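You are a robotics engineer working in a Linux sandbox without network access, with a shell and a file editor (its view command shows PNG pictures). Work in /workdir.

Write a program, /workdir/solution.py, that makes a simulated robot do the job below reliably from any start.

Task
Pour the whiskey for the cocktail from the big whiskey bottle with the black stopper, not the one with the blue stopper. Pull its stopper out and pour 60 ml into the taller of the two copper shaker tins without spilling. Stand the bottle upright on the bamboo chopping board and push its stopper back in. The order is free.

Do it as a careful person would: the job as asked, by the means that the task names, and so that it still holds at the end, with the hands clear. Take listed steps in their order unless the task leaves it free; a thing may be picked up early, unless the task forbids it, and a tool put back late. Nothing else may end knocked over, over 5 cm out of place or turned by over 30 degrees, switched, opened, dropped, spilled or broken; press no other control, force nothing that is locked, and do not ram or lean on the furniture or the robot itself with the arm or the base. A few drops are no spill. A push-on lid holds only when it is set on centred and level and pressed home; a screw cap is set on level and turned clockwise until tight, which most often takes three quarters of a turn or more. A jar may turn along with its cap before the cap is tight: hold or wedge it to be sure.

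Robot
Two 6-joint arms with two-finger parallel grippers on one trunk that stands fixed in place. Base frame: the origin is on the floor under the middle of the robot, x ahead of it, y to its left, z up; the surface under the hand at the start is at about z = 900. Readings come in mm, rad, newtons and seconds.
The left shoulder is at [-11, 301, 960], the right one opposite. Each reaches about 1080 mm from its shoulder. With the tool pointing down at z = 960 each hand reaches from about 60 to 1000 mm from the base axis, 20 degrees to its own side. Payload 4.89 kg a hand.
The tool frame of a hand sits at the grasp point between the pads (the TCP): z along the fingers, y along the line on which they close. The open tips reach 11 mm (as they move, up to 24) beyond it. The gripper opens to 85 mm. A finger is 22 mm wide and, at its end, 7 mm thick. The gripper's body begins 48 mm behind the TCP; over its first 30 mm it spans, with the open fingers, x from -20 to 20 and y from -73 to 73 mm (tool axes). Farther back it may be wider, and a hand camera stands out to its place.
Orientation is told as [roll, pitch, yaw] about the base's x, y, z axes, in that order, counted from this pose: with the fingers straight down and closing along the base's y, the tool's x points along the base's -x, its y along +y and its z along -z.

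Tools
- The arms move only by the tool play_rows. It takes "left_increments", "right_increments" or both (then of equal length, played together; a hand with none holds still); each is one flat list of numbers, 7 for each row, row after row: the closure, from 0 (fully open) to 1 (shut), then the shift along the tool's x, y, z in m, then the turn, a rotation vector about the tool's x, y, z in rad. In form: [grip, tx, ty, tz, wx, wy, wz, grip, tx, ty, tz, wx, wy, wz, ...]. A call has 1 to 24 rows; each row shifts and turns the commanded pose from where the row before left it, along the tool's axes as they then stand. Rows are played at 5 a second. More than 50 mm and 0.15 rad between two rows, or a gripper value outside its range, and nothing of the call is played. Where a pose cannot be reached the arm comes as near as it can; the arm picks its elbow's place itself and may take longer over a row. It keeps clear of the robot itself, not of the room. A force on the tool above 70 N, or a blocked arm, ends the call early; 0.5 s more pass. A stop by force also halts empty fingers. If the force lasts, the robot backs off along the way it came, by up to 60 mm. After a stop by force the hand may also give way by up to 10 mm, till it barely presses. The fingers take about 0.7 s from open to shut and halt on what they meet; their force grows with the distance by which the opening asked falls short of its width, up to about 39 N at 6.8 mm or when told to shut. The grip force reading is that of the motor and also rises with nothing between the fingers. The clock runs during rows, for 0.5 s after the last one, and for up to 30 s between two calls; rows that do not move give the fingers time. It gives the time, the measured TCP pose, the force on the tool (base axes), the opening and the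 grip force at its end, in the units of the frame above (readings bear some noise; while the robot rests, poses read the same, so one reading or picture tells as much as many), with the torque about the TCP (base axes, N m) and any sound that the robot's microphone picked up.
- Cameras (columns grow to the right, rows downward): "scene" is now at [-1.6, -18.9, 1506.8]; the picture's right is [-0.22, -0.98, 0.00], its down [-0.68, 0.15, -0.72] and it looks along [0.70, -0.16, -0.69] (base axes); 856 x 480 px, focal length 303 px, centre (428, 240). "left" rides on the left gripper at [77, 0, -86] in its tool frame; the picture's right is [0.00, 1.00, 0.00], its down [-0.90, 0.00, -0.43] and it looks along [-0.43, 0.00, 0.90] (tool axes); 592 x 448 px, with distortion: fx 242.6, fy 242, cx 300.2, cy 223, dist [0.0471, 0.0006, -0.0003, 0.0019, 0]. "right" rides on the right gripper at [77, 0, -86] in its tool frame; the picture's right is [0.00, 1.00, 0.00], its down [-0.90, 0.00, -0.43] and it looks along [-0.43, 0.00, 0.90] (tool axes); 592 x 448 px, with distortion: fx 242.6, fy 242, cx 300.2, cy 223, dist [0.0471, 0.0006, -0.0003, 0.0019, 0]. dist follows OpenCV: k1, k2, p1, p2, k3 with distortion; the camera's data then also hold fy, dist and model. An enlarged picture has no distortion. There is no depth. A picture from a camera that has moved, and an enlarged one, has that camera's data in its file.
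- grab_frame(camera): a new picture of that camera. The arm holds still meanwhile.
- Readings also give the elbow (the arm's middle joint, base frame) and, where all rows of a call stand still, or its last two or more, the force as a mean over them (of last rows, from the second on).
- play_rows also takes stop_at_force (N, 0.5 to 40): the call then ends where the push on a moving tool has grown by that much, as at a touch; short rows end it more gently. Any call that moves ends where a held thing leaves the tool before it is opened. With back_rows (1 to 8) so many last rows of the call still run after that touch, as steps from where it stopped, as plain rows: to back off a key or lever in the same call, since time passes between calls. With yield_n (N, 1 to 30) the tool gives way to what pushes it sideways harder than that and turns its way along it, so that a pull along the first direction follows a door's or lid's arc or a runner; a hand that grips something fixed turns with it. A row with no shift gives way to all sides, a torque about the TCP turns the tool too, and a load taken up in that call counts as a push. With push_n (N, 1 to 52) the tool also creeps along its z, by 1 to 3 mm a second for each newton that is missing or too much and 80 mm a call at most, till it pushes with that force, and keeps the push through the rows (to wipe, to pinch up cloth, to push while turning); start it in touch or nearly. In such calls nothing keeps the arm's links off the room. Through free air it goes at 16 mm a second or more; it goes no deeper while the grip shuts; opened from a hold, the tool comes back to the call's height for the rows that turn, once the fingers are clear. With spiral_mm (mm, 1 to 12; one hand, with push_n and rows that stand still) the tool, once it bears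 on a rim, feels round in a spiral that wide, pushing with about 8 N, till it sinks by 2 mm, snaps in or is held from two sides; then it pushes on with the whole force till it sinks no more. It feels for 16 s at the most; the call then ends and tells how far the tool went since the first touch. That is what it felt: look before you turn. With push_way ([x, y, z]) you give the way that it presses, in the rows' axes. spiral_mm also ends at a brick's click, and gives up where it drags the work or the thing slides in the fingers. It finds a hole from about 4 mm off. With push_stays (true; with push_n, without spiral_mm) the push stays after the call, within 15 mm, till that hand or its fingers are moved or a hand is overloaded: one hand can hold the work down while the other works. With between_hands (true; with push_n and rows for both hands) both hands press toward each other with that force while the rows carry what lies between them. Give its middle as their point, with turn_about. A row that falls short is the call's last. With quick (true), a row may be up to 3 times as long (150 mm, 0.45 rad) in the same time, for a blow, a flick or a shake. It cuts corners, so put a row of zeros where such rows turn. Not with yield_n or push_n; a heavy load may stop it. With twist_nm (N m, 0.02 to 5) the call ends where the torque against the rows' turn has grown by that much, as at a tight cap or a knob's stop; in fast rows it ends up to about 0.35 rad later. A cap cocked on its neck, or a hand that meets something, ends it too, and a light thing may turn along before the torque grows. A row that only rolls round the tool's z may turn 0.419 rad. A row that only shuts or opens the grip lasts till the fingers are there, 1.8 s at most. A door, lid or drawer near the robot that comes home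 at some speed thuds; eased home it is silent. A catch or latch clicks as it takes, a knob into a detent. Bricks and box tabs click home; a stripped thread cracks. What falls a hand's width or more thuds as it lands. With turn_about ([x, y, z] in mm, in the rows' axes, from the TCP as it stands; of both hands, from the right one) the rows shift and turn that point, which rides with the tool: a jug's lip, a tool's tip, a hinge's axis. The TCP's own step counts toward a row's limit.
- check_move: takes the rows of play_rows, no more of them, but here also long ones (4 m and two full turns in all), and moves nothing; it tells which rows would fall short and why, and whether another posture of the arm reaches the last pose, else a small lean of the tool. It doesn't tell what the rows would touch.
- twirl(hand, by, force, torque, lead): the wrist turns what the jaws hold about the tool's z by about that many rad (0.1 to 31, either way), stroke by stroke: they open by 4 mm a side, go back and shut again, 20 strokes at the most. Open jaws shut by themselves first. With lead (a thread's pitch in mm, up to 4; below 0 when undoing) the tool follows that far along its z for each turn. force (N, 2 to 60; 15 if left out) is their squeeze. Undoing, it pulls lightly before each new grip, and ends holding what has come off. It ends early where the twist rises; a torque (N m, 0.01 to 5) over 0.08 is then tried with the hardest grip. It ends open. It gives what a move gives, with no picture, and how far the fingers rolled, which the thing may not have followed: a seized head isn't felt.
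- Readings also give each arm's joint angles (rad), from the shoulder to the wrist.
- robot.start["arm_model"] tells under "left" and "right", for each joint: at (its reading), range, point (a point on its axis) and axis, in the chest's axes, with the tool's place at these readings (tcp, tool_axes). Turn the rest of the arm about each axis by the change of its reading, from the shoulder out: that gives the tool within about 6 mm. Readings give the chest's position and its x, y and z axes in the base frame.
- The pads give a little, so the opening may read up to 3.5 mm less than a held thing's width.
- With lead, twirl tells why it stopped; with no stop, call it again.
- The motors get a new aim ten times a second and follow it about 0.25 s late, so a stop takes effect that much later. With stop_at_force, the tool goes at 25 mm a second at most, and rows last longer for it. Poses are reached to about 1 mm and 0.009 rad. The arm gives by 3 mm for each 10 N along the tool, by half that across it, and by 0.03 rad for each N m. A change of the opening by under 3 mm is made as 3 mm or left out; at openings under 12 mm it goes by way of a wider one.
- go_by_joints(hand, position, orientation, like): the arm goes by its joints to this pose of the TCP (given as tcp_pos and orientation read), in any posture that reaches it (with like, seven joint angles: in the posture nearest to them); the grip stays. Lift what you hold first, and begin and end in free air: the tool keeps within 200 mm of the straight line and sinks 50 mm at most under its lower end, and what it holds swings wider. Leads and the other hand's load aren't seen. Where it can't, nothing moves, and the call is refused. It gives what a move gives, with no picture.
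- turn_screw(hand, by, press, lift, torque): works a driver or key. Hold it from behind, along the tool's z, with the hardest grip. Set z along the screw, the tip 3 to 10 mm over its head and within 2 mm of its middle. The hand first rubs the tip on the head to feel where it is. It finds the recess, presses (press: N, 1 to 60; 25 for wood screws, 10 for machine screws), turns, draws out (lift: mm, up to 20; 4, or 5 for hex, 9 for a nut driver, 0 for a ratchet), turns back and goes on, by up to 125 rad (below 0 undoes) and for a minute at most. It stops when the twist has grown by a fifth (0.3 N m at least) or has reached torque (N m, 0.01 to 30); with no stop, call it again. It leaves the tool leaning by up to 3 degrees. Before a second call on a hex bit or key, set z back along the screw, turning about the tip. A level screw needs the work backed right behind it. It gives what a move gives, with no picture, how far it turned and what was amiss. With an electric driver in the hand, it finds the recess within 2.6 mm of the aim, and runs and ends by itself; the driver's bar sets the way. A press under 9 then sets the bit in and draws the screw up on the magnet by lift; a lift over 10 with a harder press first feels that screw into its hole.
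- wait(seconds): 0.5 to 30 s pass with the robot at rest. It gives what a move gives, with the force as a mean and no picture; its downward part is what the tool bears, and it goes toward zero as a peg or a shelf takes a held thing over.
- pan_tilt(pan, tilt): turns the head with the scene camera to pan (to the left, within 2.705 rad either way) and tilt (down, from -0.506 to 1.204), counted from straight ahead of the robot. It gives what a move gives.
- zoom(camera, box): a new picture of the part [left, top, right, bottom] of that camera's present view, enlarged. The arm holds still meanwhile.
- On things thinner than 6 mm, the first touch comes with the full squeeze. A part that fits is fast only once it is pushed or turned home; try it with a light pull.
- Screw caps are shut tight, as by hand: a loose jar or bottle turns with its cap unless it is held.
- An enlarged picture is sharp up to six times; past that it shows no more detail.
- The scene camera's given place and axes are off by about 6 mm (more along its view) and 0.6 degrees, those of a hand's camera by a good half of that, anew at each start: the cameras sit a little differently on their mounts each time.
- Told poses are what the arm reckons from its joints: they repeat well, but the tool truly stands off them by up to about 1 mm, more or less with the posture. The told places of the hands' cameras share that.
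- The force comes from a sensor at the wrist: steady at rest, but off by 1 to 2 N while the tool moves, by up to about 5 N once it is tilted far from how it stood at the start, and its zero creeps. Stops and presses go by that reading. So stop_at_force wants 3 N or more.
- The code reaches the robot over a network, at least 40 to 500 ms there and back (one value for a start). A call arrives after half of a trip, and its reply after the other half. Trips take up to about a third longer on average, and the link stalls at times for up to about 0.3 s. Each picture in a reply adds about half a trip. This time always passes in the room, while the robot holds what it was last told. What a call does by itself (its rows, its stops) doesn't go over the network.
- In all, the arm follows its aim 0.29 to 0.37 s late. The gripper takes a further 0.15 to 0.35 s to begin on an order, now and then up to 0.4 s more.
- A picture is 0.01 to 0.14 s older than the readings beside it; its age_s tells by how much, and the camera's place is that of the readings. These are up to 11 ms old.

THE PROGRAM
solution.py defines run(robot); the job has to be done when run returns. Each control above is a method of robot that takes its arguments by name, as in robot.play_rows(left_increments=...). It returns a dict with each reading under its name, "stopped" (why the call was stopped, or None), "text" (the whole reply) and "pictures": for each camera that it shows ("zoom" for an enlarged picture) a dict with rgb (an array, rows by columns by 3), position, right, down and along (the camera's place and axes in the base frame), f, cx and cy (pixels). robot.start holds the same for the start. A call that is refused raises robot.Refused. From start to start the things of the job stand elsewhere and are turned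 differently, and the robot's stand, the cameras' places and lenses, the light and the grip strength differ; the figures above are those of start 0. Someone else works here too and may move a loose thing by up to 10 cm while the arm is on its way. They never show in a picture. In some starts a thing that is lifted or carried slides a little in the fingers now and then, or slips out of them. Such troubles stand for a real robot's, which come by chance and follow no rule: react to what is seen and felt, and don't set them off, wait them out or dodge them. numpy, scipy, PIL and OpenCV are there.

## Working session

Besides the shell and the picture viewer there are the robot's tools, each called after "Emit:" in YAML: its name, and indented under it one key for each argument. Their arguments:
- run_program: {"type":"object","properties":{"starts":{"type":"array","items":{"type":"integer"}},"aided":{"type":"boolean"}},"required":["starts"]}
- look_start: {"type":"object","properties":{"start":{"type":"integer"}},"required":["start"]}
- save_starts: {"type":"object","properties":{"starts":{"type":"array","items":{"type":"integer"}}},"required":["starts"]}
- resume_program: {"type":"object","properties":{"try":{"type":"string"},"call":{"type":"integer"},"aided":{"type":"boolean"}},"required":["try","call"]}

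Start 0 reads:
time: 0.0
left_tcp_pos: [381.2, 72.7, 1287.0]
left_orientation: [0.0, 0.0, 0.002]
left_force: [0.0, 0.0, 0.0]
left_moment: [0.0, 0.0, 0.0]
left_finger_gap: 85.2
left_grip_force: 0.0
left_joint angles: [0.538, -0.026, 0.0, 1.22, 1.196, 1.571, 0.538]
left_elbow: [46.8, 420.0, 1385.1]
right_tcp_pos: [440.5, -347.1, 1287.1]
right_orientation: [0.0, 0.0, 0.0]
right_force: [0.0, 0.0, 0.0]
right_moment: [0.0, 0.0, 0.0]
right_finger_gap: 85.2
right_grip_force: 0.1
right_joint angles: [-0.164, -0.229, 0.0, 1.393, 1.164, 1.571, -0.164]
right_elbow: [-33.9, -397.0, 1374.0]
chest position: [-0.2, -0.0, 959.9]
chest axes: [[1.0, 0.0004, 0.0], [-0.0004, 1.0, 0.0], [0.0, 0.0, 1.0]]
head pan, tilt: [-0.222, 0.764]
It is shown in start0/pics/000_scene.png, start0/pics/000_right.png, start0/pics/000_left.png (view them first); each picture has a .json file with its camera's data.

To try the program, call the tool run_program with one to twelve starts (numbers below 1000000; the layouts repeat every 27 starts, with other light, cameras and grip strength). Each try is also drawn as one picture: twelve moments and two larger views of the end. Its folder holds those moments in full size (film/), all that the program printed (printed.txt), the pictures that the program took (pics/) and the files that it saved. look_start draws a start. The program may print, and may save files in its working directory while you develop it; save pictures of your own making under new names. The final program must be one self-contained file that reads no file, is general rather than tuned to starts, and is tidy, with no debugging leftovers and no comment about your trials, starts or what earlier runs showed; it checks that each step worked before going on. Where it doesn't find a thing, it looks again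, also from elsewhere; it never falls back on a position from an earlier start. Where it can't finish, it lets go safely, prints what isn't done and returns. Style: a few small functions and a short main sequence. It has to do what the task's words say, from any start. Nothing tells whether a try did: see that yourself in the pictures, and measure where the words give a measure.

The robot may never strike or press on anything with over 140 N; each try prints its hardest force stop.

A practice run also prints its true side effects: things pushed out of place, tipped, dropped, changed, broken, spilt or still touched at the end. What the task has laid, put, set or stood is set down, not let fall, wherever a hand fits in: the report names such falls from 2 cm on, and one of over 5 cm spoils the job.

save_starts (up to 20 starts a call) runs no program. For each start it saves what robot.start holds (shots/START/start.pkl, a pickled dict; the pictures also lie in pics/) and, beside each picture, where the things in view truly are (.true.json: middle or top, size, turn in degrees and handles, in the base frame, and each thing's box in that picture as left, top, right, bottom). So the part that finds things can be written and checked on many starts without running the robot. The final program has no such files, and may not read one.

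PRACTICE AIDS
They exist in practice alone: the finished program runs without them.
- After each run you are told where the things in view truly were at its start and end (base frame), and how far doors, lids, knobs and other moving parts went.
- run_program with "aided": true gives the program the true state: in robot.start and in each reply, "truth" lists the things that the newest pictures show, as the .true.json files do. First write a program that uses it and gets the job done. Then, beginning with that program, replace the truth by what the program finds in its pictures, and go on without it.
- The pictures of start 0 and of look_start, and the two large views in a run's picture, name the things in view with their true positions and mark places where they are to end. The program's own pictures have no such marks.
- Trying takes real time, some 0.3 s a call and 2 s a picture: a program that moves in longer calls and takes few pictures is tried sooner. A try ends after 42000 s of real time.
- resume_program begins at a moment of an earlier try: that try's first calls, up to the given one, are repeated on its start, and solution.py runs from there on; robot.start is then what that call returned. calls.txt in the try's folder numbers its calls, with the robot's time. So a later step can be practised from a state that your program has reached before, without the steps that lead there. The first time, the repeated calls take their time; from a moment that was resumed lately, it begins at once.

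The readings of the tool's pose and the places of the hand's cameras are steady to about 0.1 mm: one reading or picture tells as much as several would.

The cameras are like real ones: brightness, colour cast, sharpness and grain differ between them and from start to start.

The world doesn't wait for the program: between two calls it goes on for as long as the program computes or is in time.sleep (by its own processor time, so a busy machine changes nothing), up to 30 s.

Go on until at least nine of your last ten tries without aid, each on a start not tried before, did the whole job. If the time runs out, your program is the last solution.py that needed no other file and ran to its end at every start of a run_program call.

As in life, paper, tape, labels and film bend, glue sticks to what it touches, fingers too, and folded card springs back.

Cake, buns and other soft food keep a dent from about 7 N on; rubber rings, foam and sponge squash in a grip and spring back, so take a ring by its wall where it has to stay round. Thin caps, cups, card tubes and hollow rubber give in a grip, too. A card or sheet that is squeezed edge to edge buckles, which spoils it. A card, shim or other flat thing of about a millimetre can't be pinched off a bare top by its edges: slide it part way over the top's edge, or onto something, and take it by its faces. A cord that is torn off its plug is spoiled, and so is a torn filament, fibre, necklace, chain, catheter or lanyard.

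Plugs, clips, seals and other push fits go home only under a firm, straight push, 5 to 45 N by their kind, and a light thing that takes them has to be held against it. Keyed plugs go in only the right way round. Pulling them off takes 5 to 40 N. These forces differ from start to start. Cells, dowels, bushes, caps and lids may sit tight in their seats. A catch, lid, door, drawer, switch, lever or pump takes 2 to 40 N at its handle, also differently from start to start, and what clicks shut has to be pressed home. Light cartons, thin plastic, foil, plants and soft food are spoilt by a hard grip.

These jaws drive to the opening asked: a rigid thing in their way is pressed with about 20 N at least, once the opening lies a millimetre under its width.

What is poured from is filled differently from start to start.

```bash
cd /workdir; ls -laR . | head -50; cat start0/pics/*.json; nproc; python3 -V; pip list 2>/dev/null
```

```text
.:
total 16
drwxr-xr-x  4 agent agent 4096 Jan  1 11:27 .
drwxr-xr-x 22 root  root  4096 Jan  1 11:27 ..
drwxr-xr-x  2 agent agent 4096 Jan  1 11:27 pics
drwxr-xr-x  3 agent agent 4096 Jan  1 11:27 start0

./pics:
total 8
drwxr-xr-x 2 agent agent 4096 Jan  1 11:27 .
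drwxr-xr-x 4 agent agent 4096 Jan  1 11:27 ..

./start0:
total 12
drwxr-xr-x 3 agent agent 4096 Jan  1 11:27 .
drwxr-xr-x 4 agent agent 4096 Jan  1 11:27 ..
drwxr-xr-x 2 agent agent 4096 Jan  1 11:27 pics

./start0/pics:
total 1436
drwxr-xr-x 2 agent agent   4096 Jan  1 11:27 .
drwxr-xr-x 3 agent agent   4096 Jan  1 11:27 ..
-rw-r--r-- 1 agent agent    268 Jan  1  1970 000_left.json
-rw-r--r-- 1 agent agent 411954 Jan  1  1970 000_left.png
-rw-r--r-- 1 agent agent    273 Jan  1  1970 000_right.json
-rw-r--r-- 1 agent agent 386901 Jan  1  1970 000_right.png
-rw-r--r-- 1 agent agent    194 Jan  1  1970 000_scene.json
-rw-r--r-- 1 agent agent 646973 Jan  1  1970 000_scene.png
{"position": [304.8, 71.9, 1373.3], "right": [-0.0019, 1.0, 0.0007], "down": [0.903, 0.0014, 0.4298], "along": [0.4298, 0.0014, -0.903], "f": 242.6, "cx": 300.2, "cy": 223.0, "fy": 242.0, "dist": [0.0471, 0.0006, -0.0003, 0.0019, 0], "model": "radial", "age_s": 0.039}{"position": [363.5, -347.5, 1372.6], "right": [-0.0002, 1.0, 0.0013], "down": [0.9027, -0.0004, 0.4303], "along": [0.4303, 0.0013, -0.9027], "f": 242.6, "cx": 300.2, "cy": 223.0, "fy": 242.0, "dist": [0.0471, 0.0006, -0.0003, 0.0019, 0], "model": "radial", "age_s": 0.029}{"position": [-1.6, -18.9, 1506.8], "right": [-0.219, -0.9757, 0.0], "down": [-0.675, 0.1515, -0.7221], "along": [0.7046, -0.1582, -0.6918], "f": 303.1, "cx": 428.0, "cy": 240.0, "age_s": 0.028}2
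Python 3.13.15
```

View /workdir/start0/pics/000_scene.png

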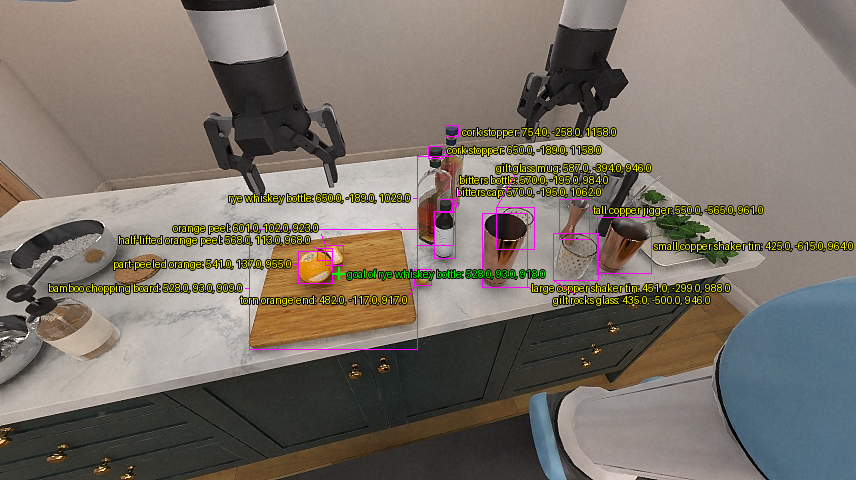

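View /workdir/start0/pics/000_right.png

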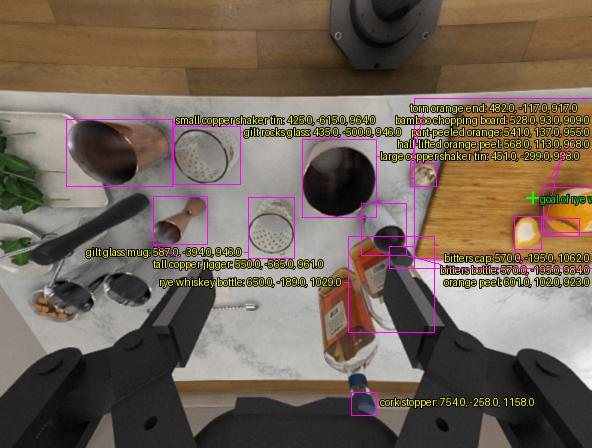

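View /workdir/start0/pics/000_left.png

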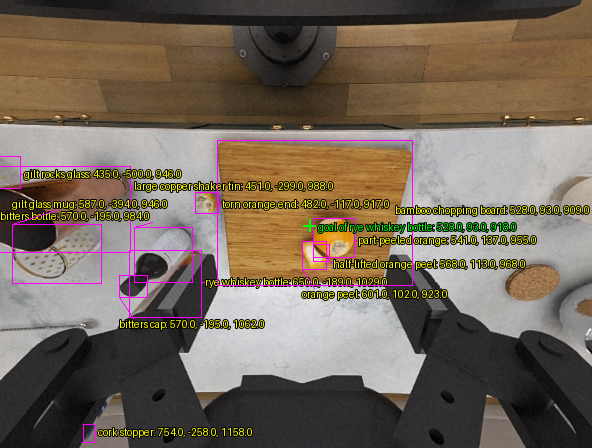

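Emit:
save_starts:
  starts: [0,1,2,3,4,5,6,7,8,9,10,11,12,13]

```text
shots/0: start.pkl, pics/000_scene.true.json, pics/000_right.true.json, pics/000_left.true.json
shots/1: start.pkl, pics/000_scene.true.json, pics/000_right.true.json, pics/000_left.true.json
shots/2: start.pkl, pics/000_scene.true.json, pics/000_right.true.json, pics/000_left.true.json
shots/3: start.pkl, pics/000_scene.true.json, pics/000_right.true.json, pics/000_left.true.json
shots/4: start.pkl, pics/000_scene.true.json, pics/000_right.true.json, pics/000_left.true.json
shots/5: start.pkl, pics/000_scene.true.json, pics/000_right.true.json, pics/000_left.true.json
shots/6: start.pkl, pics/000_scene.true.json, pics/000_right.true.json, pics/000_left.true.json
shots/7: start.pkl, pics/000_scene.true.json, pics/000_right.true.json, pics/000_left.true.json
shots/8: start.pkl, pics/000_scene.true.json, pics/000_right.true.json, pics/000_left.true.json
shots/9: start.pkl, pics/000_scene.true.json, pics/000_right.true.json, pics/000_left.true.json
shots/10: start.pkl, pics/000_scene.true.json, pics/000_right.true.json, pics/000_left.true.json
shots/11: start.pkl, pics/000_scene.true.json, pics/000_right.true.json, pics/000_left.true.json
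shots/12: start.pkl, pics/000_scene.true.json, pics/000_right.true.json, pics/000_left.true.json
shots/13: start.pkl, pics/000_scene.true.json, pics/000_right.true.json, pics/000_left.true.json
```

```bash
cd /workdir; ls shots/0 shots/0/pics; cat shots/0/pics/000_scene.true.json; echo; python3 -c "
import pickle
s=pickle.load(open('shots/0/start.pkl','rb'))
for k,v in s.items():
    if k=='pictures':
        for c,p in v.items(): print(c,{a:(b.shape if a=='rgb' else b) for a,b in p.items()})
    else: print(k,repr(v))
"; python3 -c "import cv2,scipy,numpy,PIL;print(cv2.__version__,scipy.__version__,numpy.__version__,PIL.__version__)"; python3 -c "import matplotlib"; python3 -c "import sklearn"; python3 -c "import torch"; which gcc g++; free -g
```

```text
shots/0:
pics
start.pkl

shots/0/pics:
000_left.json
000_left.png
000_left.true.json
000_right.json
000_right.png
000_right.true.json
000_scene.json
000_scene.png
000_scene.true.json
{"time_s": 0.0, "things": [{"name": "rye whiskey bottle", "centre": [650.0, -189.0, 1029.0], "size": [101.0, 58.0, 258.0], "yaw": 129.0, "tilt": 0, "foot_top_z": [900.0, 1158.0], "box": [417, 156, 453, 245]}, {"name": "large copper shaker tin", "centre": [451.0, -299.0, 988.0], "size": [92.0, 90.0, 176.0], "yaw": 178.0, "tilt": 0, "foot_top_z": [900.0, 1076.0], "box": [482, 213, 527, 287]}, {"name": "chopping board", "top": [528.0, 93.0, 918.0], "size": [330.0, 280.0], "yaw": 88.0}, {"name": "cork stopper", "centre": [650.0, -189.0, 1158.0], "size": [35.0, 35.0, 32.0], "yaw": 129.0, "tilt": 0, "foot_top_z": [1141.0, 1174.0], "box": [428, 146, 443, 158]}, {"name": "bitters cap", "centre": [570.0, -195.0, 1062.0], "size": [28.0, 28.0, 20.0], "yaw": 112.0, "tilt": 0, "foot_top_z": [1052.0, 1072.0], "box": [439, 199, 452, 212]}, {"name": "cork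 stopper", "centre": [754.0, -258.0, 1158.0], "size": [35.0, 35.0, 32.0], "yaw": 142.0, "tilt": 0, "foot_top_z": [1141.0, 1174.0], "box": [445, 125, 458, 136]}, {"name": "half-lifted orange peel", "centre": [568.0, 113.0, 968.0], "size": [32.0, 28.0, 46.0], "yaw": 90.0, "tilt": 0, "foot_top_z": [945.0, 991.0], "box": [317, 248, 332, 260]}, {"name": "part-peeled orange", "centre": [541.0, 137.0, 955.0], "size": [79.0, 78.0, 74.0], "yaw": 90.0, "tilt": 0, "foot_top_z": [919.0, 992.0], "box": [298, 251, 332, 283]}, {"name": "bitters bottle", "centre": [570.0, -195.0, 984.0], "size": [52.0, 52.0, 169.0], "yaw": 112.0, "tilt": 0, "foot_top_z": [900.0, 1069.0], "box": [434, 211, 455, 258]}, {"name": "gilt glass mug", "centre": [587.0, -394.0, 946.0], "size": [120.0, 80.0, 92.0], "yaw": 18.0, "tilt": 0, "foot_top_z": [900.0, 992.0], "box": [496, 207, 534, 249]}, {"name": "gilt rocks glass", "centre": [435.0, -500.0, 946.0], "size": [82.0, 80.0, 92.0], "yaw": 110.0, "tilt": 0, "foot_top_z": [900.0, 992.0], "box": [553, 233, 598, 280]}, {"name": "tall copper jigger", "centre": [550.0, -565.0, 961.0], "size": [45.0, 44.0, 121.0], "yaw": 90.0, "tilt": 0, "foot_top_z": [900.0, 1021.0], "box": [559, 199, 589, 239]}, {"name": "bamboo chopping board", "centre": [528.0, 93.0, 909.0], "size": [358.0, 310.0, 18.0], "yaw": 88.0, "tilt": 0, "foot_top_z": [900.0, 918.0], "box": [249, 229, 417, 349]}, {"name": "small copper shaker tin", "centre": [425.0, -615.0, 964.0], "size": [86.0, 84.0, 128.0], "yaw": 90.0, "tilt": 0, "foot_top_z": [900.0, 1028.0], "box": [597, 217, 651, 273]}, {"name": "orange peel", "centre": [601.0, 102.0, 923.0], "corners": [[570.0, 101.0, 923.0], [576.0, 81.0, 926.0], [632.0, 97.0, 924.0], [614.0, 125.0, 925.0]], "top_z": 928.0, "box": [325, 245, 343, 265]}, {"name":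 "torn orange end", "centre": [482.0, -117.0, 917.0], "size": [43.0, 42.0, 34.0], "yaw": 90.0, "tilt": 0, "foot_top_z": [900.0, 934.0], "box": [414, 269, 431, 285]}]}
stopped None
text 'time: 0.0\nleft_tcp_pos: [381.2, 72.7, 1287.0]\nleft_orientation: [0.0, 0.0, 0.002]\nleft_force: [0.0, 0.0, 0.0]\nleft_moment: [0.0, 0.0, 0.0]\nleft_finger_gap: 85.2\nleft_grip_force: 0.0\nleft_joint angles: [0.538, -0.026, 0.0, 1.22, 1.196, 1.571, 0.538]\nleft_elbow: [46.8, 420.0, 1385.1]\nright_tcp_pos: [440.5, -347.1, 1287.1]\nright_orientation: [0.0, 0.0, 0.0]\nright_force: [0.0, 0.0, 0.0]\nright_moment: [0.0, 0.0, 0.0]\nright_finger_gap: 85.2\nright_grip_force: 0.1\nright_joint angles: [-0.164, -0.229, 0.0, 1.393, 1.164, 1.571, -0.164]\nright_elbow: [-33.9, -397.0, 1374.0]\nchest position: [-0.2, -0.0, 959.9]\nchest axes: [[1.0, 0.0004, 0.0], [-0.0004, 1.0, 0.0], [0.0, 0.0, 1.0]]\nhead pan, tilt: [-0.222, 0.764]'
time 0.0
left_tcp_pos [381.2, 72.7, 1287.0]
left_orientation [0.0, 0.0, 0.002]
left_force [0.0, 0.0, 0.0]
left_moment [0.0, 0.0, 0.0]
left_finger_gap 85.2
left_grip_force 0.0
left_joint angles [0.538, -0.026, 0.0, 1.22, 1.196, 1.571, 0.538]
left_elbow [46.8, 420.0, 1385.1]
right_tcp_pos [440.5, -347.1, 1287.1]
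right_orientation [0.0, 0.0, 0.0]
right_force [0.0, 0.0, 0.0]
right_moment [0.0, 0.0, 0.0]
right_finger_gap 85.2
right_grip_force 0.1
right_joint angles [-0.164, -0.229, 0.0, 1.393, 1.164, 1.571, -0.164]
right_elbow [-33.9, -397.0, 1374.0]
chest position [-0.2, -0.0, 959.9]
chest axes [[1.0, 0.0004, 0.0], [-0.0004, 1.0, 0.0], [0.0, 0.0, 1.0]]
head pan, tilt [-0.222, 0.764]
scene {'position': array([  -1.6,  -18.9, 1506.8]), 'right': array([-0.219 , -0.9757,  0.    ]), 'down': array([-0.675 ,  0.1515, -0.7221]), 'along': array([ 0.7046, -0.1582, -0.6918]), 'f': 303.1, 'cx': 428.0, 'cy': 240.0, 'age_s': 0.028, 'rgb': (480, 856, 3)}
right {'position': array([ 363.5, -347.5, 1372.6]), 'right': array([-2.0e-04,  1.0e+00,  1.3e-03]), 'down': array([ 9.027e-01, -4.000e-04,  4.303e-01]), 'along': array([ 0.4303,  0.0013, -0.9027]), 'f': 242.6, 'cx': 300.2, 'cy': 223.0, 'fy': 242.0, 'dist': array([ 0.0471,  0.0006, -0.0003,  0.0019,  0.    ]), 'model': 'radial', 'age_s': 0.029, 'rgb': (448, 592, 3)}
left {'position': array([ 304.8,   71.9, 1373.3]), 'right': array([-1.9e-03,  1.0e+00,  7.0e-04]), 'down': array([0.903 , 0.0014, 0.4298]), 'along': array([ 0.4298,  0.0014, -0.903 ]), 'f': 242.6, 'cx': 300.2, 'cy': 223.0, 'fy': 242.0, 'dist': array([ 0.0471,  0.0006, -0.0003,  0.0019,  0.    ]), 'model': 'radial', 'age_s': 0.039, 'rgb': (448, 592, 3)}
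arm_model {'left': {'at': [0.53739, -0.02566, 0.0, 1.22033, 1.1952, 1.57045, 0.53826], 'range': [[-2.96706, 2.96706], [-1.65806, 1.95477], [0.0, 0.0], [0.03491, 2.86234], [-1.15192, 4.76475], [-2.96706, 2.96706], [-3.05433, 3.05433]], 'point': [[60.0, 420.0, 0.0], [-10.6, 301.4, 0.0], [-10.6, 301.4, 0.0], [47.1, 419.6, 424.9], [360.3, 232.9, 568.8], [295.3, 123.8, 568.8], [381.2, 72.6, 468.9]], 'axis': [[0.0, 0.0, -1.0], [0.5118, 0.8591, 0.0], [0.0, 0.0, 0.0], [0.5118, 0.8591, 0.0], [-0.5118, -0.8591, 0.0], [0.8591, -0.5118, 0.0005], [-0.0002, 0.0005, 1.0]], 'slides': [False, False, False, False, False, False, False], 'tcp': [381.2, 72.5, 326.9], 'tool_axes': [[-1.0, -0.0009, -0.0002], [-0.0009, 1.0, -0.0005], [0.0002, -0.0005, -1.0]]}, 'right': {'at': [-0.16441, -0.22951, 0.0, 1.39295, 1.16413, 1.5708, -0.16371], 'range': [[-2.96706, 2.96706], [-1.65806, 1.95477], [0.0, 0.0], [0.03491, 2.86234], [-1.15192, 4.76475], [-2.96706, 2.96706], [-3.05433, 3.05433]], 'point': [[60.0, -420.0, 0.0], [82.6, -283.9, 0.0], [82.6, -283.9, 0.0], [-34.2, -397.3, 413.9], [320.9, -456.2, 569.1], [341.7, -330.9, 569.1], [440.4, -347.3, 469.2]], 'axis': [[0.0, 0.0, 1.0], [0.1637, 0.9865, 0.0], [0.0, 0.0, 0.0], [0.1637, 0.9865, 0.0], [-0.1637, -0.9865, 0.0], [-0.9865, 0.1637, -0.0005], [0.0005, -0.0001, -1.0]], 'slides': [False, False, False, False, False, False, False], 'tcp': [440.5, -347.3, 327.1], 'tool_axes': [[-1.0, 0.0007, -0.0005], [0.0007, 1.0, -0.0001], [0.0005, -0.0001, -1.0]]}}
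4.12.0 1.16.1 2.3.5 12.3.0
               total        used        free      shared  buff/cache   available
Mem:               3           0           3           0           0           3
Swap:              0           0           0Traceback (most recent call last):
  File "<string>", line 1, in <module>
    import matplotlib
ModuleNotFoundError: No module named 'matplotlib'
Traceback (most recent call last):
  File "<string>", line 1, in <module>
    import sklearn
ModuleNotFoundError: No module named 'sklearn'
Traceback (most recent call last):
  File "<string>", line 1, in <module>
    import torch
ModuleNotFoundError: No module named 'torch'
which: no gcc in (/usr/local/sbin:/usr/local/bin:/usr/sbin:/usr/bin:/sbin:/bin)
which: no g++ in (/usr/local/sbin:/usr/local/bin:/usr/sbin:/usr/bin:/sbin:/bin)
```

View /workdir/shots/0/pics/000_scene.png

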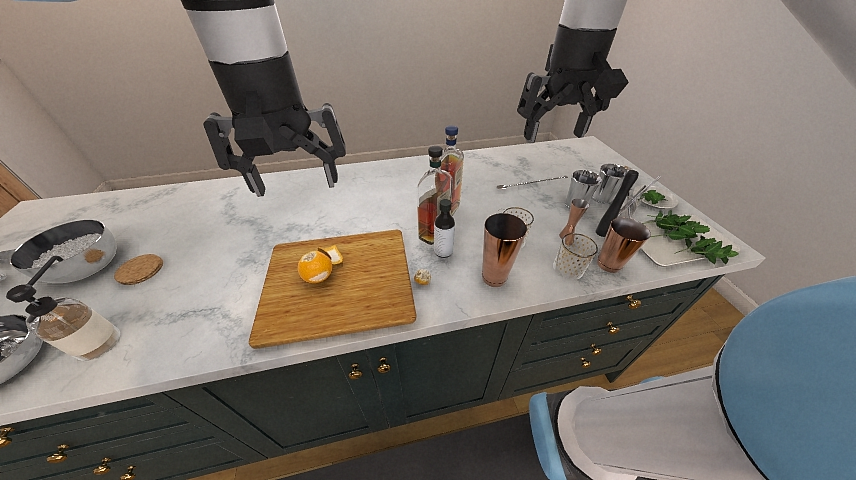

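```bash
cd /workdir; mkdir -p tmp; cat > mont.py <<'E'
import sys,cv2,numpy as np,json
def mont(ims,cols,out):
    h=max(i.shape[0] for i in ims);w=max(i.shape[1] for i in ims)
    rows=(len(ims)+cols-1)//cols
    M=np.zeros((rows*h,cols*w,3),np.uint8)
    for k,i in enumerate(ims): M[k//cols*h:k//cols*h+i.shape[0],k%cols*w:k%cols*w+i.shape[1]]=i
    cv2.imwrite(out,M)
if __name__=='__main__':
    mont([cv2.imread(f) for f in sys.argv[3:]],int(sys.argv[1]),sys.argv[2])
E
python3 mont.py 2 tmp/m1.png shots/{1,2,3,4,5,6}/pics/000_scene.png
python3 - <<'E'
import json,pickle
for s in range(14):
    st=pickle.load(open(f'shots/{s}/start.pkl','rb'))
    print('start',s,st['left_tcp_pos'],st['right_tcp_pos'],st['head pan, tilt'],st['chest position'],st['pictures']['scene']['f'])
    seen=set()
    for c in ['scene','left','right']:
      for t in json.load(open(f'shots/{s}/pics/000_{c}.true.json'))['things']:
        k=(t['name'],tuple(t.get('centre',t.get('top'))))
        if k in seen: continue
        seen.add(k)
        if any(w in t['name'] for w in ['whisk','tin','bamboo','stopper','bitters b','part-']): print('    ',t['name'],t.get('centre'),t.get('size'),t.get('yaw'))
E
```

```text
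start 0 [381.2, 72.7, 1287.0] [440.5, -347.1, 1287.1] [-0.222, 0.764] [-0.2, -0.0, 959.9] 303.1
     rye whiskey bottle [650.0, -189.0, 1029.0] [101.0, 58.0, 258.0] 129.0
     large copper shaker tin [451.0, -299.0, 988.0] [92.0, 90.0, 176.0] 178.0
     cork stopper [650.0, -189.0, 1158.0] [35.0, 35.0, 32.0] 129.0
     cork stopper [754.0, -258.0, 1158.0] [35.0, 35.0, 32.0] 142.0
     part-peeled orange [541.0, 137.0, 955.0] [79.0, 78.0, 74.0] 90.0
     bitters bottle [570.0, -195.0, 984.0] [52.0, 52.0, 169.0] 112.0
     bamboo chopping board [528.0, 93.0, 909.0] [358.0, 310.0, 18.0] 88.0
     small copper shaker tin [425.0, -615.0, 964.0] [86.0, 84.0, 128.0] 90.0
start 1 [376.8, 91.4, 1286.3] [388.1, -272.8, 1286.4] [0.124, 0.789] [-0.1, -0.1, 960.1] 340.2
     rye whiskey bottle [650.0, -139.0, 1029.0] [101.0, 58.0, 258.0] 129.0
     large copper shaker tin [449.0, -244.0, 988.0] [92.0, 90.0, 176.0] -171.0
     cork stopper [650.0, -139.0, 1158.0] [35.0, 35.0, 32.0] 129.0
     part-peeled orange [541.0, 187.0, 955.0] [79.0, 78.0, 74.0] 90.0
     bitters bottle [570.0, -146.0, 984.0] [52.0, 52.0, 169.0] 112.0
     cork stopper [754.0, -209.0, 1158.0] [35.0, 35.0, 32.0] 142.0
     bamboo chopping board [528.0, 142.0, 909.0] [358.0, 310.0, 18.0] 88.0
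     small copper shaker tin [425.0, -565.0, 964.0] [86.0, 84.0, 128.0] 90.0
start 2 [364.2, 132.7, 1285.8] [344.3, -178.5, 1286.4] [0.19, 0.71] [0.1, 0.1, 960.0] 290.0
     rye whiskey bottle [820.0, -132.0, 1029.0] [101.0, 58.0, 258.0] -134.0
     large copper shaker tin [465.0, -229.0, 988.0] [92.0, 90.0, 176.0] -172.0
     part-peeled orange [591.0, 137.0, 955.0] [79.0, 78.0, 74.0] 90.0
     bitters bottle [620.0, -196.0, 984.0] [52.0, 52.0, 169.0] 112.0
     bamboo chopping board [578.0, 92.0, 909.0] [358.0, 310.0, 18.0] 88.0
start 3 [375.6, 97.4, 1287.2] [414.7, -230.2, 1286.5] [0.188, 0.771] [-0.1, -0.0, 959.9] 346.3
     rye whiskey bottle [650.0, -139.0, 1029.0] [101.0, 58.0, 258.0] 129.0
     large copper shaker tin [389.0, -133.0, 988.0] [92.0, 90.0, 176.0] 74.0
     cork stopper [650.0, -139.0, 1158.0] [35.0, 35.0, 32.0] 129.0
     cork stopper [754.0, -209.0, 1158.0] [35.0, 35.0, 32.0] 142.0
     bitters bottle [570.0, -146.0, 984.0] [52.0, 52.0, 169.0] 112.0
     part-peeled orange [541.0, 187.0, 955.0] [79.0, 78.0, 74.0] 90.0
     bamboo chopping board [528.0, 142.0, 909.0] [358.0, 310.0, 18.0] 88.0
     wheat whiskey bottle [754.0, -209.0, 1029.0] [101.0, 58.0, 258.0] 142.0
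start 4 [361.0, 141.6, 1286.8] [319.5, -220.4, 1311.3] [0.087, 0.562] [0.1, -0.0, 959.9] 286.7
     rye whiskey bottle [765.0, -95.0, 1029.0] [101.0, 58.0, 258.0] -178.0
     large copper shaker tin [468.0, -236.0, 988.0] [92.0, 90.0, 176.0] 107.0
     part-peeled orange [591.0, 188.0, 955.0] [79.0, 78.0, 74.0] 90.0
     bamboo chopping board [578.0, 143.0, 909.0] [358.0, 310.0, 18.0] 88.0
start 5 [378.5, 83.2, 1327.4] [328.5, -205.2, 1355.7] [0.003, 0.642] [0.1, 0.0, 960.0] 322.8
     rye whiskey bottle [767.0, -93.0, 1029.0] [101.0, 58.0, 258.0] 177.0
     large copper shaker tin [470.0, -189.0, 988.0] [92.0, 90.0, 176.0] 19.0
     part-peeled orange [591.0, 187.0, 955.0] [79.0, 78.0, 74.0] 90.0
start 6 [349.9, 167.8, 1287.4] [361.8, -140.2, 1287.7] [0.068, 0.609] [-0.0, 0.1, 959.8] 398.6
     rye whiskey bottle [884.0, -3.0, 1029.0] [101.0, 58.0, 258.0] -32.0
     large copper shaker tin [477.0, -166.0, 988.0] [92.0, 90.0, 176.0] -29.0
     part-peeled orange [591.0, 187.0, 955.0] [79.0, 78.0, 74.0] 90.0
     bitters bottle [620.0, -146.0, 984.0] [52.0, 52.0, 169.0] 112.0
     bamboo chopping board [578.0, 142.0, 909.0] [358.0, 310.0, 18.0] 88.0
start 7 [370.8, 114.1, 1331.7] [327.7, -208.4, 1313.5] [0.099, 0.789] [-0.1, -0.1, 959.8] 385.4
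     rye whiskey bottle [801.0, -79.0, 1029.0] [101.0, 58.0, 258.0] -166.0
     large copper shaker tin [446.0, -289.0, 988.0] [92.0, 90.0, 176.0] 166.0
     part-peeled orange [541.0, 187.0, 955.0] [79.0, 78.0, 74.0] 90.0
     bitters bottle [570.0, -146.0, 984.0] [52.0, 52.0, 169.0] 112.0
start 8 [367.4, 123.8, 1287.6] [325.2, -211.3, 1350.7] [-0.15, 0.824] [-0.1, -0.1, 960.1] 346.4
     rye whiskey bottle [650.0, -139.0, 1029.0] [101.0, 58.0, 258.0] 129.0
     large copper shaker tin [447.0, -226.0, 988.0] [92.0, 90.0, 176.0] 90.0
     part-peeled orange [541.0, 187.0, 955.0] [79.0, 78.0, 74.0] 90.0
     cork stopper [650.0, -139.0, 1158.0] [35.0, 35.0, 32.0] 129.0
     bamboo chopping board [528.0, 142.0, 909.0] [358.0, 310.0, 18.0] 88.0
start 9 [350.6, 166.0, 1309.4] [362.2, -139.6, 1286.7] [0.138, 0.752] [0.3, 0.0, 960.0] 305.6
     rye whiskey bottle [776.0, 48.0, 1029.0] [101.0, 58.0, 258.0] 55.0
     large copper shaker tin [431.0, -141.0, 988.0] [92.0, 90.0, 176.0] -22.0
     bitters bottle [570.0, -95.0, 984.0] [52.0, 52.0, 169.0] 112.0
     part-peeled orange [541.0, 237.0, 955.0] [79.0, 78.0, 74.0] 90.0
     cork stopper [754.0, -158.0, 1158.0] [35.0, 35.0, 32.0] 142.0
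     bamboo chopping board [528.0, 193.0, 909.0] [358.0, 310.0, 18.0] 88.0
start 10 [353.5, 160.4, 1322.0] [354.6, -157.3, 1287.0] [-0.223, 0.668] [0.0, 0.0, 960.1] 322.0
     rye whiskey bottle [846.0, -5.0, 1029.0] [101.0, 58.0, 258.0] 66.0
     large copper shaker tin [459.0, -274.0, 988.0] [92.0, 90.0, 176.0] -137.0
     bitters bottle [620.0, -146.0, 984.0] [52.0, 52.0, 169.0] 112.0
     part-peeled orange [591.0, 187.0, 955.0] [79.0, 78.0, 74.0] 90.0
start 11 [357.5, 150.7, 1287.5] [357.0, -153.6, 1287.4] [-0.22, 0.665] [-0.0, -0.0, 960.1] 311.7
     rye whiskey bottle [838.0, -49.0, 1029.0] [101.0, 58.0, 258.0] -107.0
     large copper shaker tin [493.0, -171.0, 988.0] [92.0, 90.0, 176.0] -64.0
     part-peeled orange [591.0, 187.0, 955.0] [79.0, 78.0, 74.0] 90.0
     bitters bottle [620.0, -146.0, 984.0] [52.0, 52.0, 169.0] 112.0
     bamboo chopping board [578.0, 142.0, 909.0] [358.0, 310.0, 18.0] 88.0
start 12 [376.7, 91.6, 1286.6] [355.3, -156.1, 1354.4] [-0.045, 0.667] [0.0, -0.0, 959.9] 366.4
     rye whiskey bottle [827.0, -10.0, 1029.0] [101.0, 58.0, 258.0] -129.0
     large copper shaker tin [449.0, -295.0, 988.0] [92.0, 90.0, 176.0] -104.0
     part-peeled orange [591.0, 138.0, 955.0] [79.0, 78.0, 74.0] 90.0
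     bamboo chopping board [578.0, 93.0, 909.0] [358.0, 310.0, 18.0] 88.0
start 13 [381.2, 75.2, 1323.0] [405.6, -245.1, 1287.8] [0.038, 0.705] [0.0, -0.1, 960.2] 375.6
     rye whiskey bottle [840.0, -114.0, 1029.0] [101.0, 58.0, 258.0] 85.0
     large copper shaker tin [450.0, -285.0, 988.0] [92.0, 90.0, 176.0] -125.0
     bitters bottle [620.0, -195.0, 984.0] [52.0, 52.0, 169.0] 112.0
     cork stopper [804.0, -258.0, 1158.0] [35.0, 35.0, 32.0] 142.0
     part-peeled orange [591.0, 138.0, 955.0] [79.0, 78.0, 74.0] 90.0
```

View /workdir/tmp/m1.png

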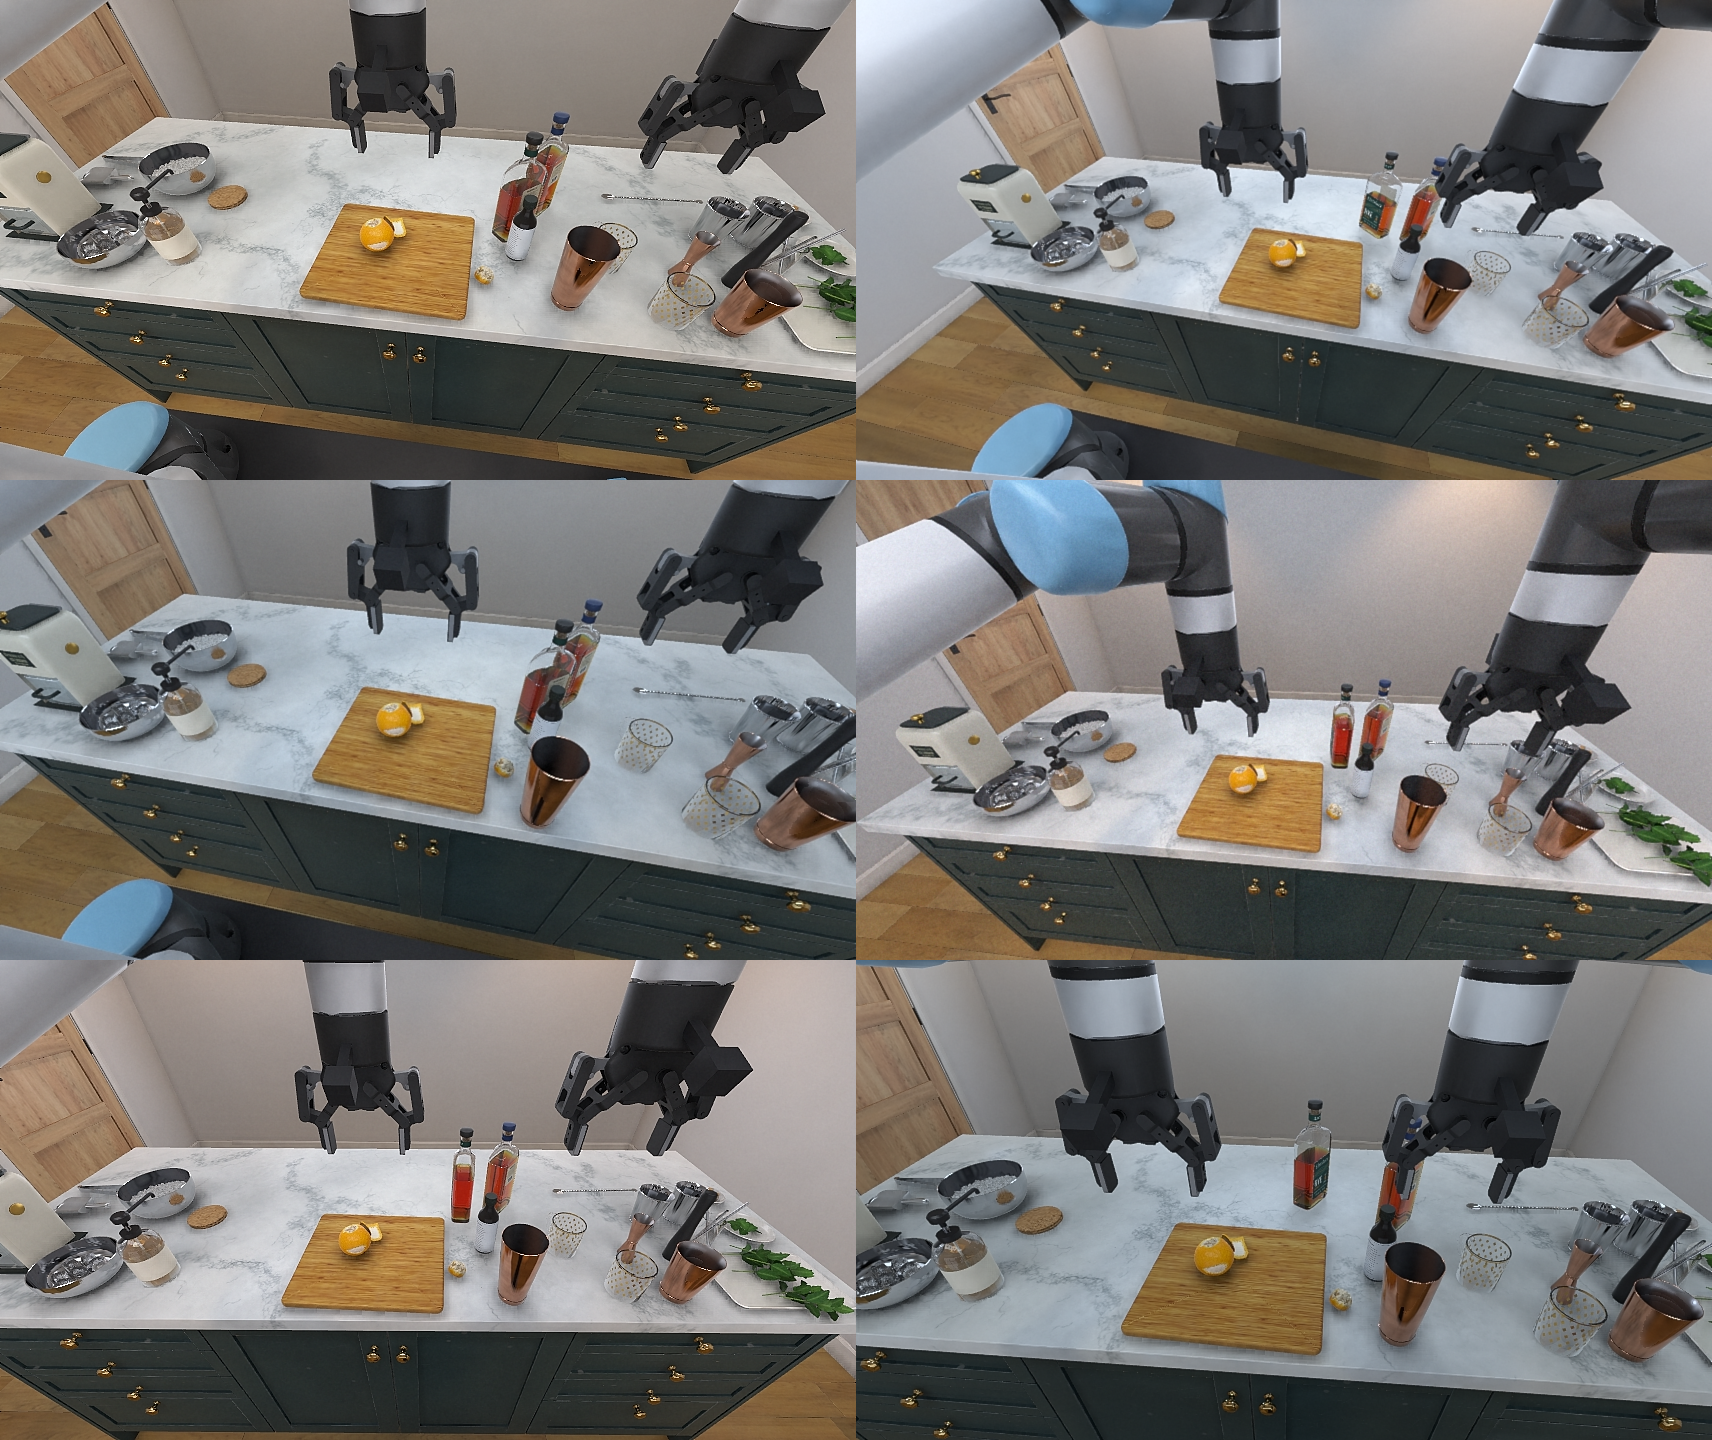

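Emit:
save_starts:
  starts: [14,15,16,17,18,19,20,21,22,23,24,25,26,27,28,29]

```text
shots/14: start.pkl, pics/000_scene.true.json, pics/000_right.true.json, pics/000_left.true.json
shots/15: start.pkl, pics/000_scene.true.json, pics/000_right.true.json, pics/000_left.true.json
shots/16: start.pkl, pics/000_scene.true.json, pics/000_right.true.json, pics/000_left.true.json
shots/17: start.pkl, pics/000_scene.true.json, pics/000_right.true.json, pics/000_left.true.json
shots/18: start.pkl, pics/000_scene.true.json, pics/000_right.true.json, pics/000_left.true.json
shots/19: start.pkl, pics/000_scene.true.json, pics/000_right.true.json, pics/000_left.true.json
shots/20: start.pkl, pics/000_scene.true.json, pics/000_right.true.json, pics/000_left.true.json
shots/21: start.pkl, pics/000_scene.true.json, pics/000_right.true.json, pics/000_left.true.json
shots/22: start.pkl, pics/000_scene.true.json, pics/000_right.true.json, pics/000_left.true.json
shots/23: start.pkl, pics/000_scene.true.json, pics/000_right.true.json, pics/000_left.true.json
shots/24: start.pkl, pics/000_scene.true.json, pics/000_right.true.json, pics/000_left.true.json
shots/25: start.pkl, pics/000_scene.true.json, pics/000_right.true.json, pics/000_left.true.json
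shots/26: start.pkl, pics/000_scene.true.json, pics/000_right.true.json, pics/000_left.true.json
shots/27: start.pkl, pics/000_scene.true.json, pics/000_right.true.json, pics/000_left.true.json
shots/28: start.pkl, pics/000_scene.true.json, pics/000_right.true.json, pics/000_left.true.json
shots/29: start.pkl, pics/000_scene.true.json, pics/000_right.true.json, pics/000_left.true.json
```

```bash
cd /workdir; python3 - <<'E'
import json,pickle
for s in range(30):
    st=pickle.load(open(f'shots/{s}/start.pkl','rb'))
    d={}
    for c in ['scene','left','right']:
      for t in json.load(open(f'shots/{s}/pics/000_{c}.true.json'))['things']:
        d.setdefault(t['name'],t)
    o=d['part-peeled orange']['centre'];b=d['rye whiskey bottle'];t=d['large copper shaker tin']['centre']
    dx,dy=o[0]-541,o[1]-137
    print(s,'shift',dx,dy,'bottle',b['centre'][:2],b['yaw'],'rel',b['centre'][0]-dx,b['centre'][1]-dy,'tin',t[:2],'rel',t[0]-dx,t[1]-dy, st['left_tcp_pos'],st['right_tcp_pos'])
E
python3 mont.py 2 tmp/m1.png shots/{9,10,12,13,15,18}/pics/000_scene.png
```

```text
0 shift 0.0 0.0 bottle [650.0, -189.0] 129.0 rel 650.0 -189.0 tin [451.0, -299.0] rel 451.0 -299.0 [381.2, 72.7, 1287.0] [440.5, -347.1, 1287.1]
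1 shift 0.0 50.0 bottle [650.0, -139.0] 129.0 rel 650.0 -189.0 tin [449.0, -244.0] rel 449.0 -294.0 [376.8, 91.4, 1286.3] [388.1, -272.8, 1286.4]
2 shift 50.0 0.0 bottle [820.0, -132.0] -134.0 rel 770.0 -132.0 tin [465.0, -229.0] rel 415.0 -229.0 [364.2, 132.7, 1285.8] [344.3, -178.5, 1286.4]
3 shift 0.0 50.0 bottle [650.0, -139.0] 129.0 rel 650.0 -189.0 tin [389.0, -133.0] rel 389.0 -183.0 [375.6, 97.4, 1287.2] [414.7, -230.2, 1286.5]
4 shift 50.0 51.0 bottle [765.0, -95.0] -178.0 rel 715.0 -146.0 tin [468.0, -236.0] rel 418.0 -287.0 [361.0, 141.6, 1286.8] [319.5, -220.4, 1311.3]
5 shift 50.0 50.0 bottle [767.0, -93.0] 177.0 rel 717.0 -143.0 tin [470.0, -189.0] rel 420.0 -239.0 [378.5, 83.2, 1327.4] [328.5, -205.2, 1355.7]
6 shift 50.0 50.0 bottle [884.0, -3.0] -32.0 rel 834.0 -53.0 tin [477.0, -166.0] rel 427.0 -216.0 [349.9, 167.8, 1287.4] [361.8, -140.2, 1287.7]
7 shift 0.0 50.0 bottle [801.0, -79.0] -166.0 rel 801.0 -129.0 tin [446.0, -289.0] rel 446.0 -339.0 [370.8, 114.1, 1331.7] [327.7, -208.4, 1313.5]
8 shift 0.0 50.0 bottle [650.0, -139.0] 129.0 rel 650.0 -189.0 tin [447.0, -226.0] rel 447.0 -276.0 [367.4, 123.8, 1287.6] [325.2, -211.3, 1350.7]
9 shift 0.0 100.0 bottle [776.0, 48.0] 55.0 rel 776.0 -52.0 tin [431.0, -141.0] rel 431.0 -241.0 [350.6, 166.0, 1309.4] [362.2, -139.6, 1286.7]
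10 shift 50.0 50.0 bottle [846.0, -5.0] 66.0 rel 796.0 -55.0 tin [459.0, -274.0] rel 409.0 -324.0 [353.5, 160.4, 1322.0] [354.6, -157.3, 1287.0]
11 shift 50.0 50.0 bottle [838.0, -49.0] -107.0 rel 788.0 -99.0 tin [493.0, -171.0] rel 443.0 -221.0 [357.5, 150.7, 1287.5] [357.0, -153.6, 1287.4]
12 shift 50.0 1.0 bottle [827.0, -10.0] -129.0 rel 777.0 -11.0 tin [449.0, -295.0] rel 399.0 -296.0 [376.7, 91.6, 1286.6] [355.3, -156.1, 1354.4]
13 shift 50.0 1.0 bottle [840.0, -114.0] 85.0 rel 790.0 -115.0 tin [450.0, -285.0] rel 400.0 -286.0 [381.2, 75.2, 1323.0] [405.6, -245.1, 1287.8]
14 shift -50.0 0.0 bottle [723.0, -96.0] 7.0 rel 773.0 -96.0 tin [413.0, -244.0] rel 463.0 -244.0 [367.1, 126.7, 1287.0] [327.5, -207.0, 1347.4]
15 shift 0.0 100.0 bottle [650.0, -89.0] 129.0 rel 650.0 -189.0 tin [422.0, -133.0] rel 422.0 -233.0 [356.9, 153.1, 1351.2] [418.0, -223.7, 1286.5]
16 shift 0.0 50.0 bottle [794.0, -12.0] 6.0 rel 794.0 -62.0 tin [456.0, -272.0] rel 456.0 -322.0 [369.8, 117.5, 1287.3] [406.0, -244.4, 1286.9]
17 shift 50.0 50.0 bottle [939.0, -155.0] 131.0 rel 889.0 -205.0 tin [490.0, -234.0] rel 440.0 -284.0 [376.2, 95.2, 1287.0] [407.0, -243.1, 1287.0]
18 shift -50.0 100.0 bottle [600.0, -89.0] 129.0 rel 650.0 -189.0 tin [368.0, -189.0] rel 418.0 -289.0 [364.6, 132.4, 1286.7] [326.4, -210.1, 1343.3]
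19 shift 0.0 50.0 bottle [650.0, -139.0] 129.0 rel 650.0 -189.0 tin [437.0, -232.0] rel 437.0 -282.0 [380.5, 76.3, 1327.2] [315.2, -226.6, 1352.6]
20 shift 0.0 100.0 bottle [650.0, -89.0] 129.0 rel 650.0 -189.0 tin [450.0, -154.0] rel 450.0 -254.0 [365.2, 130.6, 1286.9] [335.6, -194.4, 1338.6]
21 shift 0.0 50.0 bottle [690.0, -98.0] 0.0 rel 690.0 -148.0 tin [459.0, -160.0] rel 459.0 -210.0 [363.1, 136.6, 1314.4] [355.5, -154.7, 1286.2]
22 shift 0.0 100.0 bottle [778.0, 31.0] -36.0 rel 778.0 -69.0 tin [458.0, -198.0] rel 458.0 -298.0 [347.7, 171.6, 1286.9] [372.8, -108.5, 1287.4]
23 shift 0.0 50.0 bottle [863.0, -157.0] -87.0 rel 863.0 -207.0 tin [422.0, -253.0] rel 422.0 -303.0 [383.4, 61.0, 1286.7] [346.4, -173.6, 1287.2]
24 shift 50.0 101.0 bottle [821.0, 12.0] 77.0 rel 771.0 -89.0 tin [456.0, -153.0] rel 406.0 -254.0 [360.2, 143.8, 1286.7] [351.4, -165.9, 1286.3]
25 shift 0.0 50.0 bottle [781.0, -44.0] 23.0 rel 781.0 -94.0 tin [439.0, -159.0] rel 439.0 -209.0 [375.1, 100.6, 1287.0] [346.1, -175.7, 1342.6]
26 shift 50.0 0.0 bottle [846.0, -81.0] 160.0 rel 796.0 -81.0 tin [500.0, -239.0] rel 450.0 -239.0 [377.3, 91.9, 1287.0] [349.0, -169.7, 1286.9]
27 shift 0.0 0.0 bottle [650.0, -189.0] 129.0 rel 650.0 -189.0 tin [451.0, -299.0] rel 451.0 -299.0 [379.1, 80.1, 1286.5] [384.4, -277.1, 1321.5]
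28 shift 0.0 50.0 bottle [650.0, -139.0] 129.0 rel 650.0 -189.0 tin [449.0, -244.0] rel 449.0 -294.0 [378.1, 86.6, 1286.7] [326.2, -210.0, 1358.4]
29 shift 50.0 0.0 bottle [820.0, -132.0] -134.0 rel 770.0 -132.0 tin [465.0, -229.0] rel 415.0 -229.0 [376.2, 94.5, 1326.2] [386.0, -275.6, 1287.5]
```

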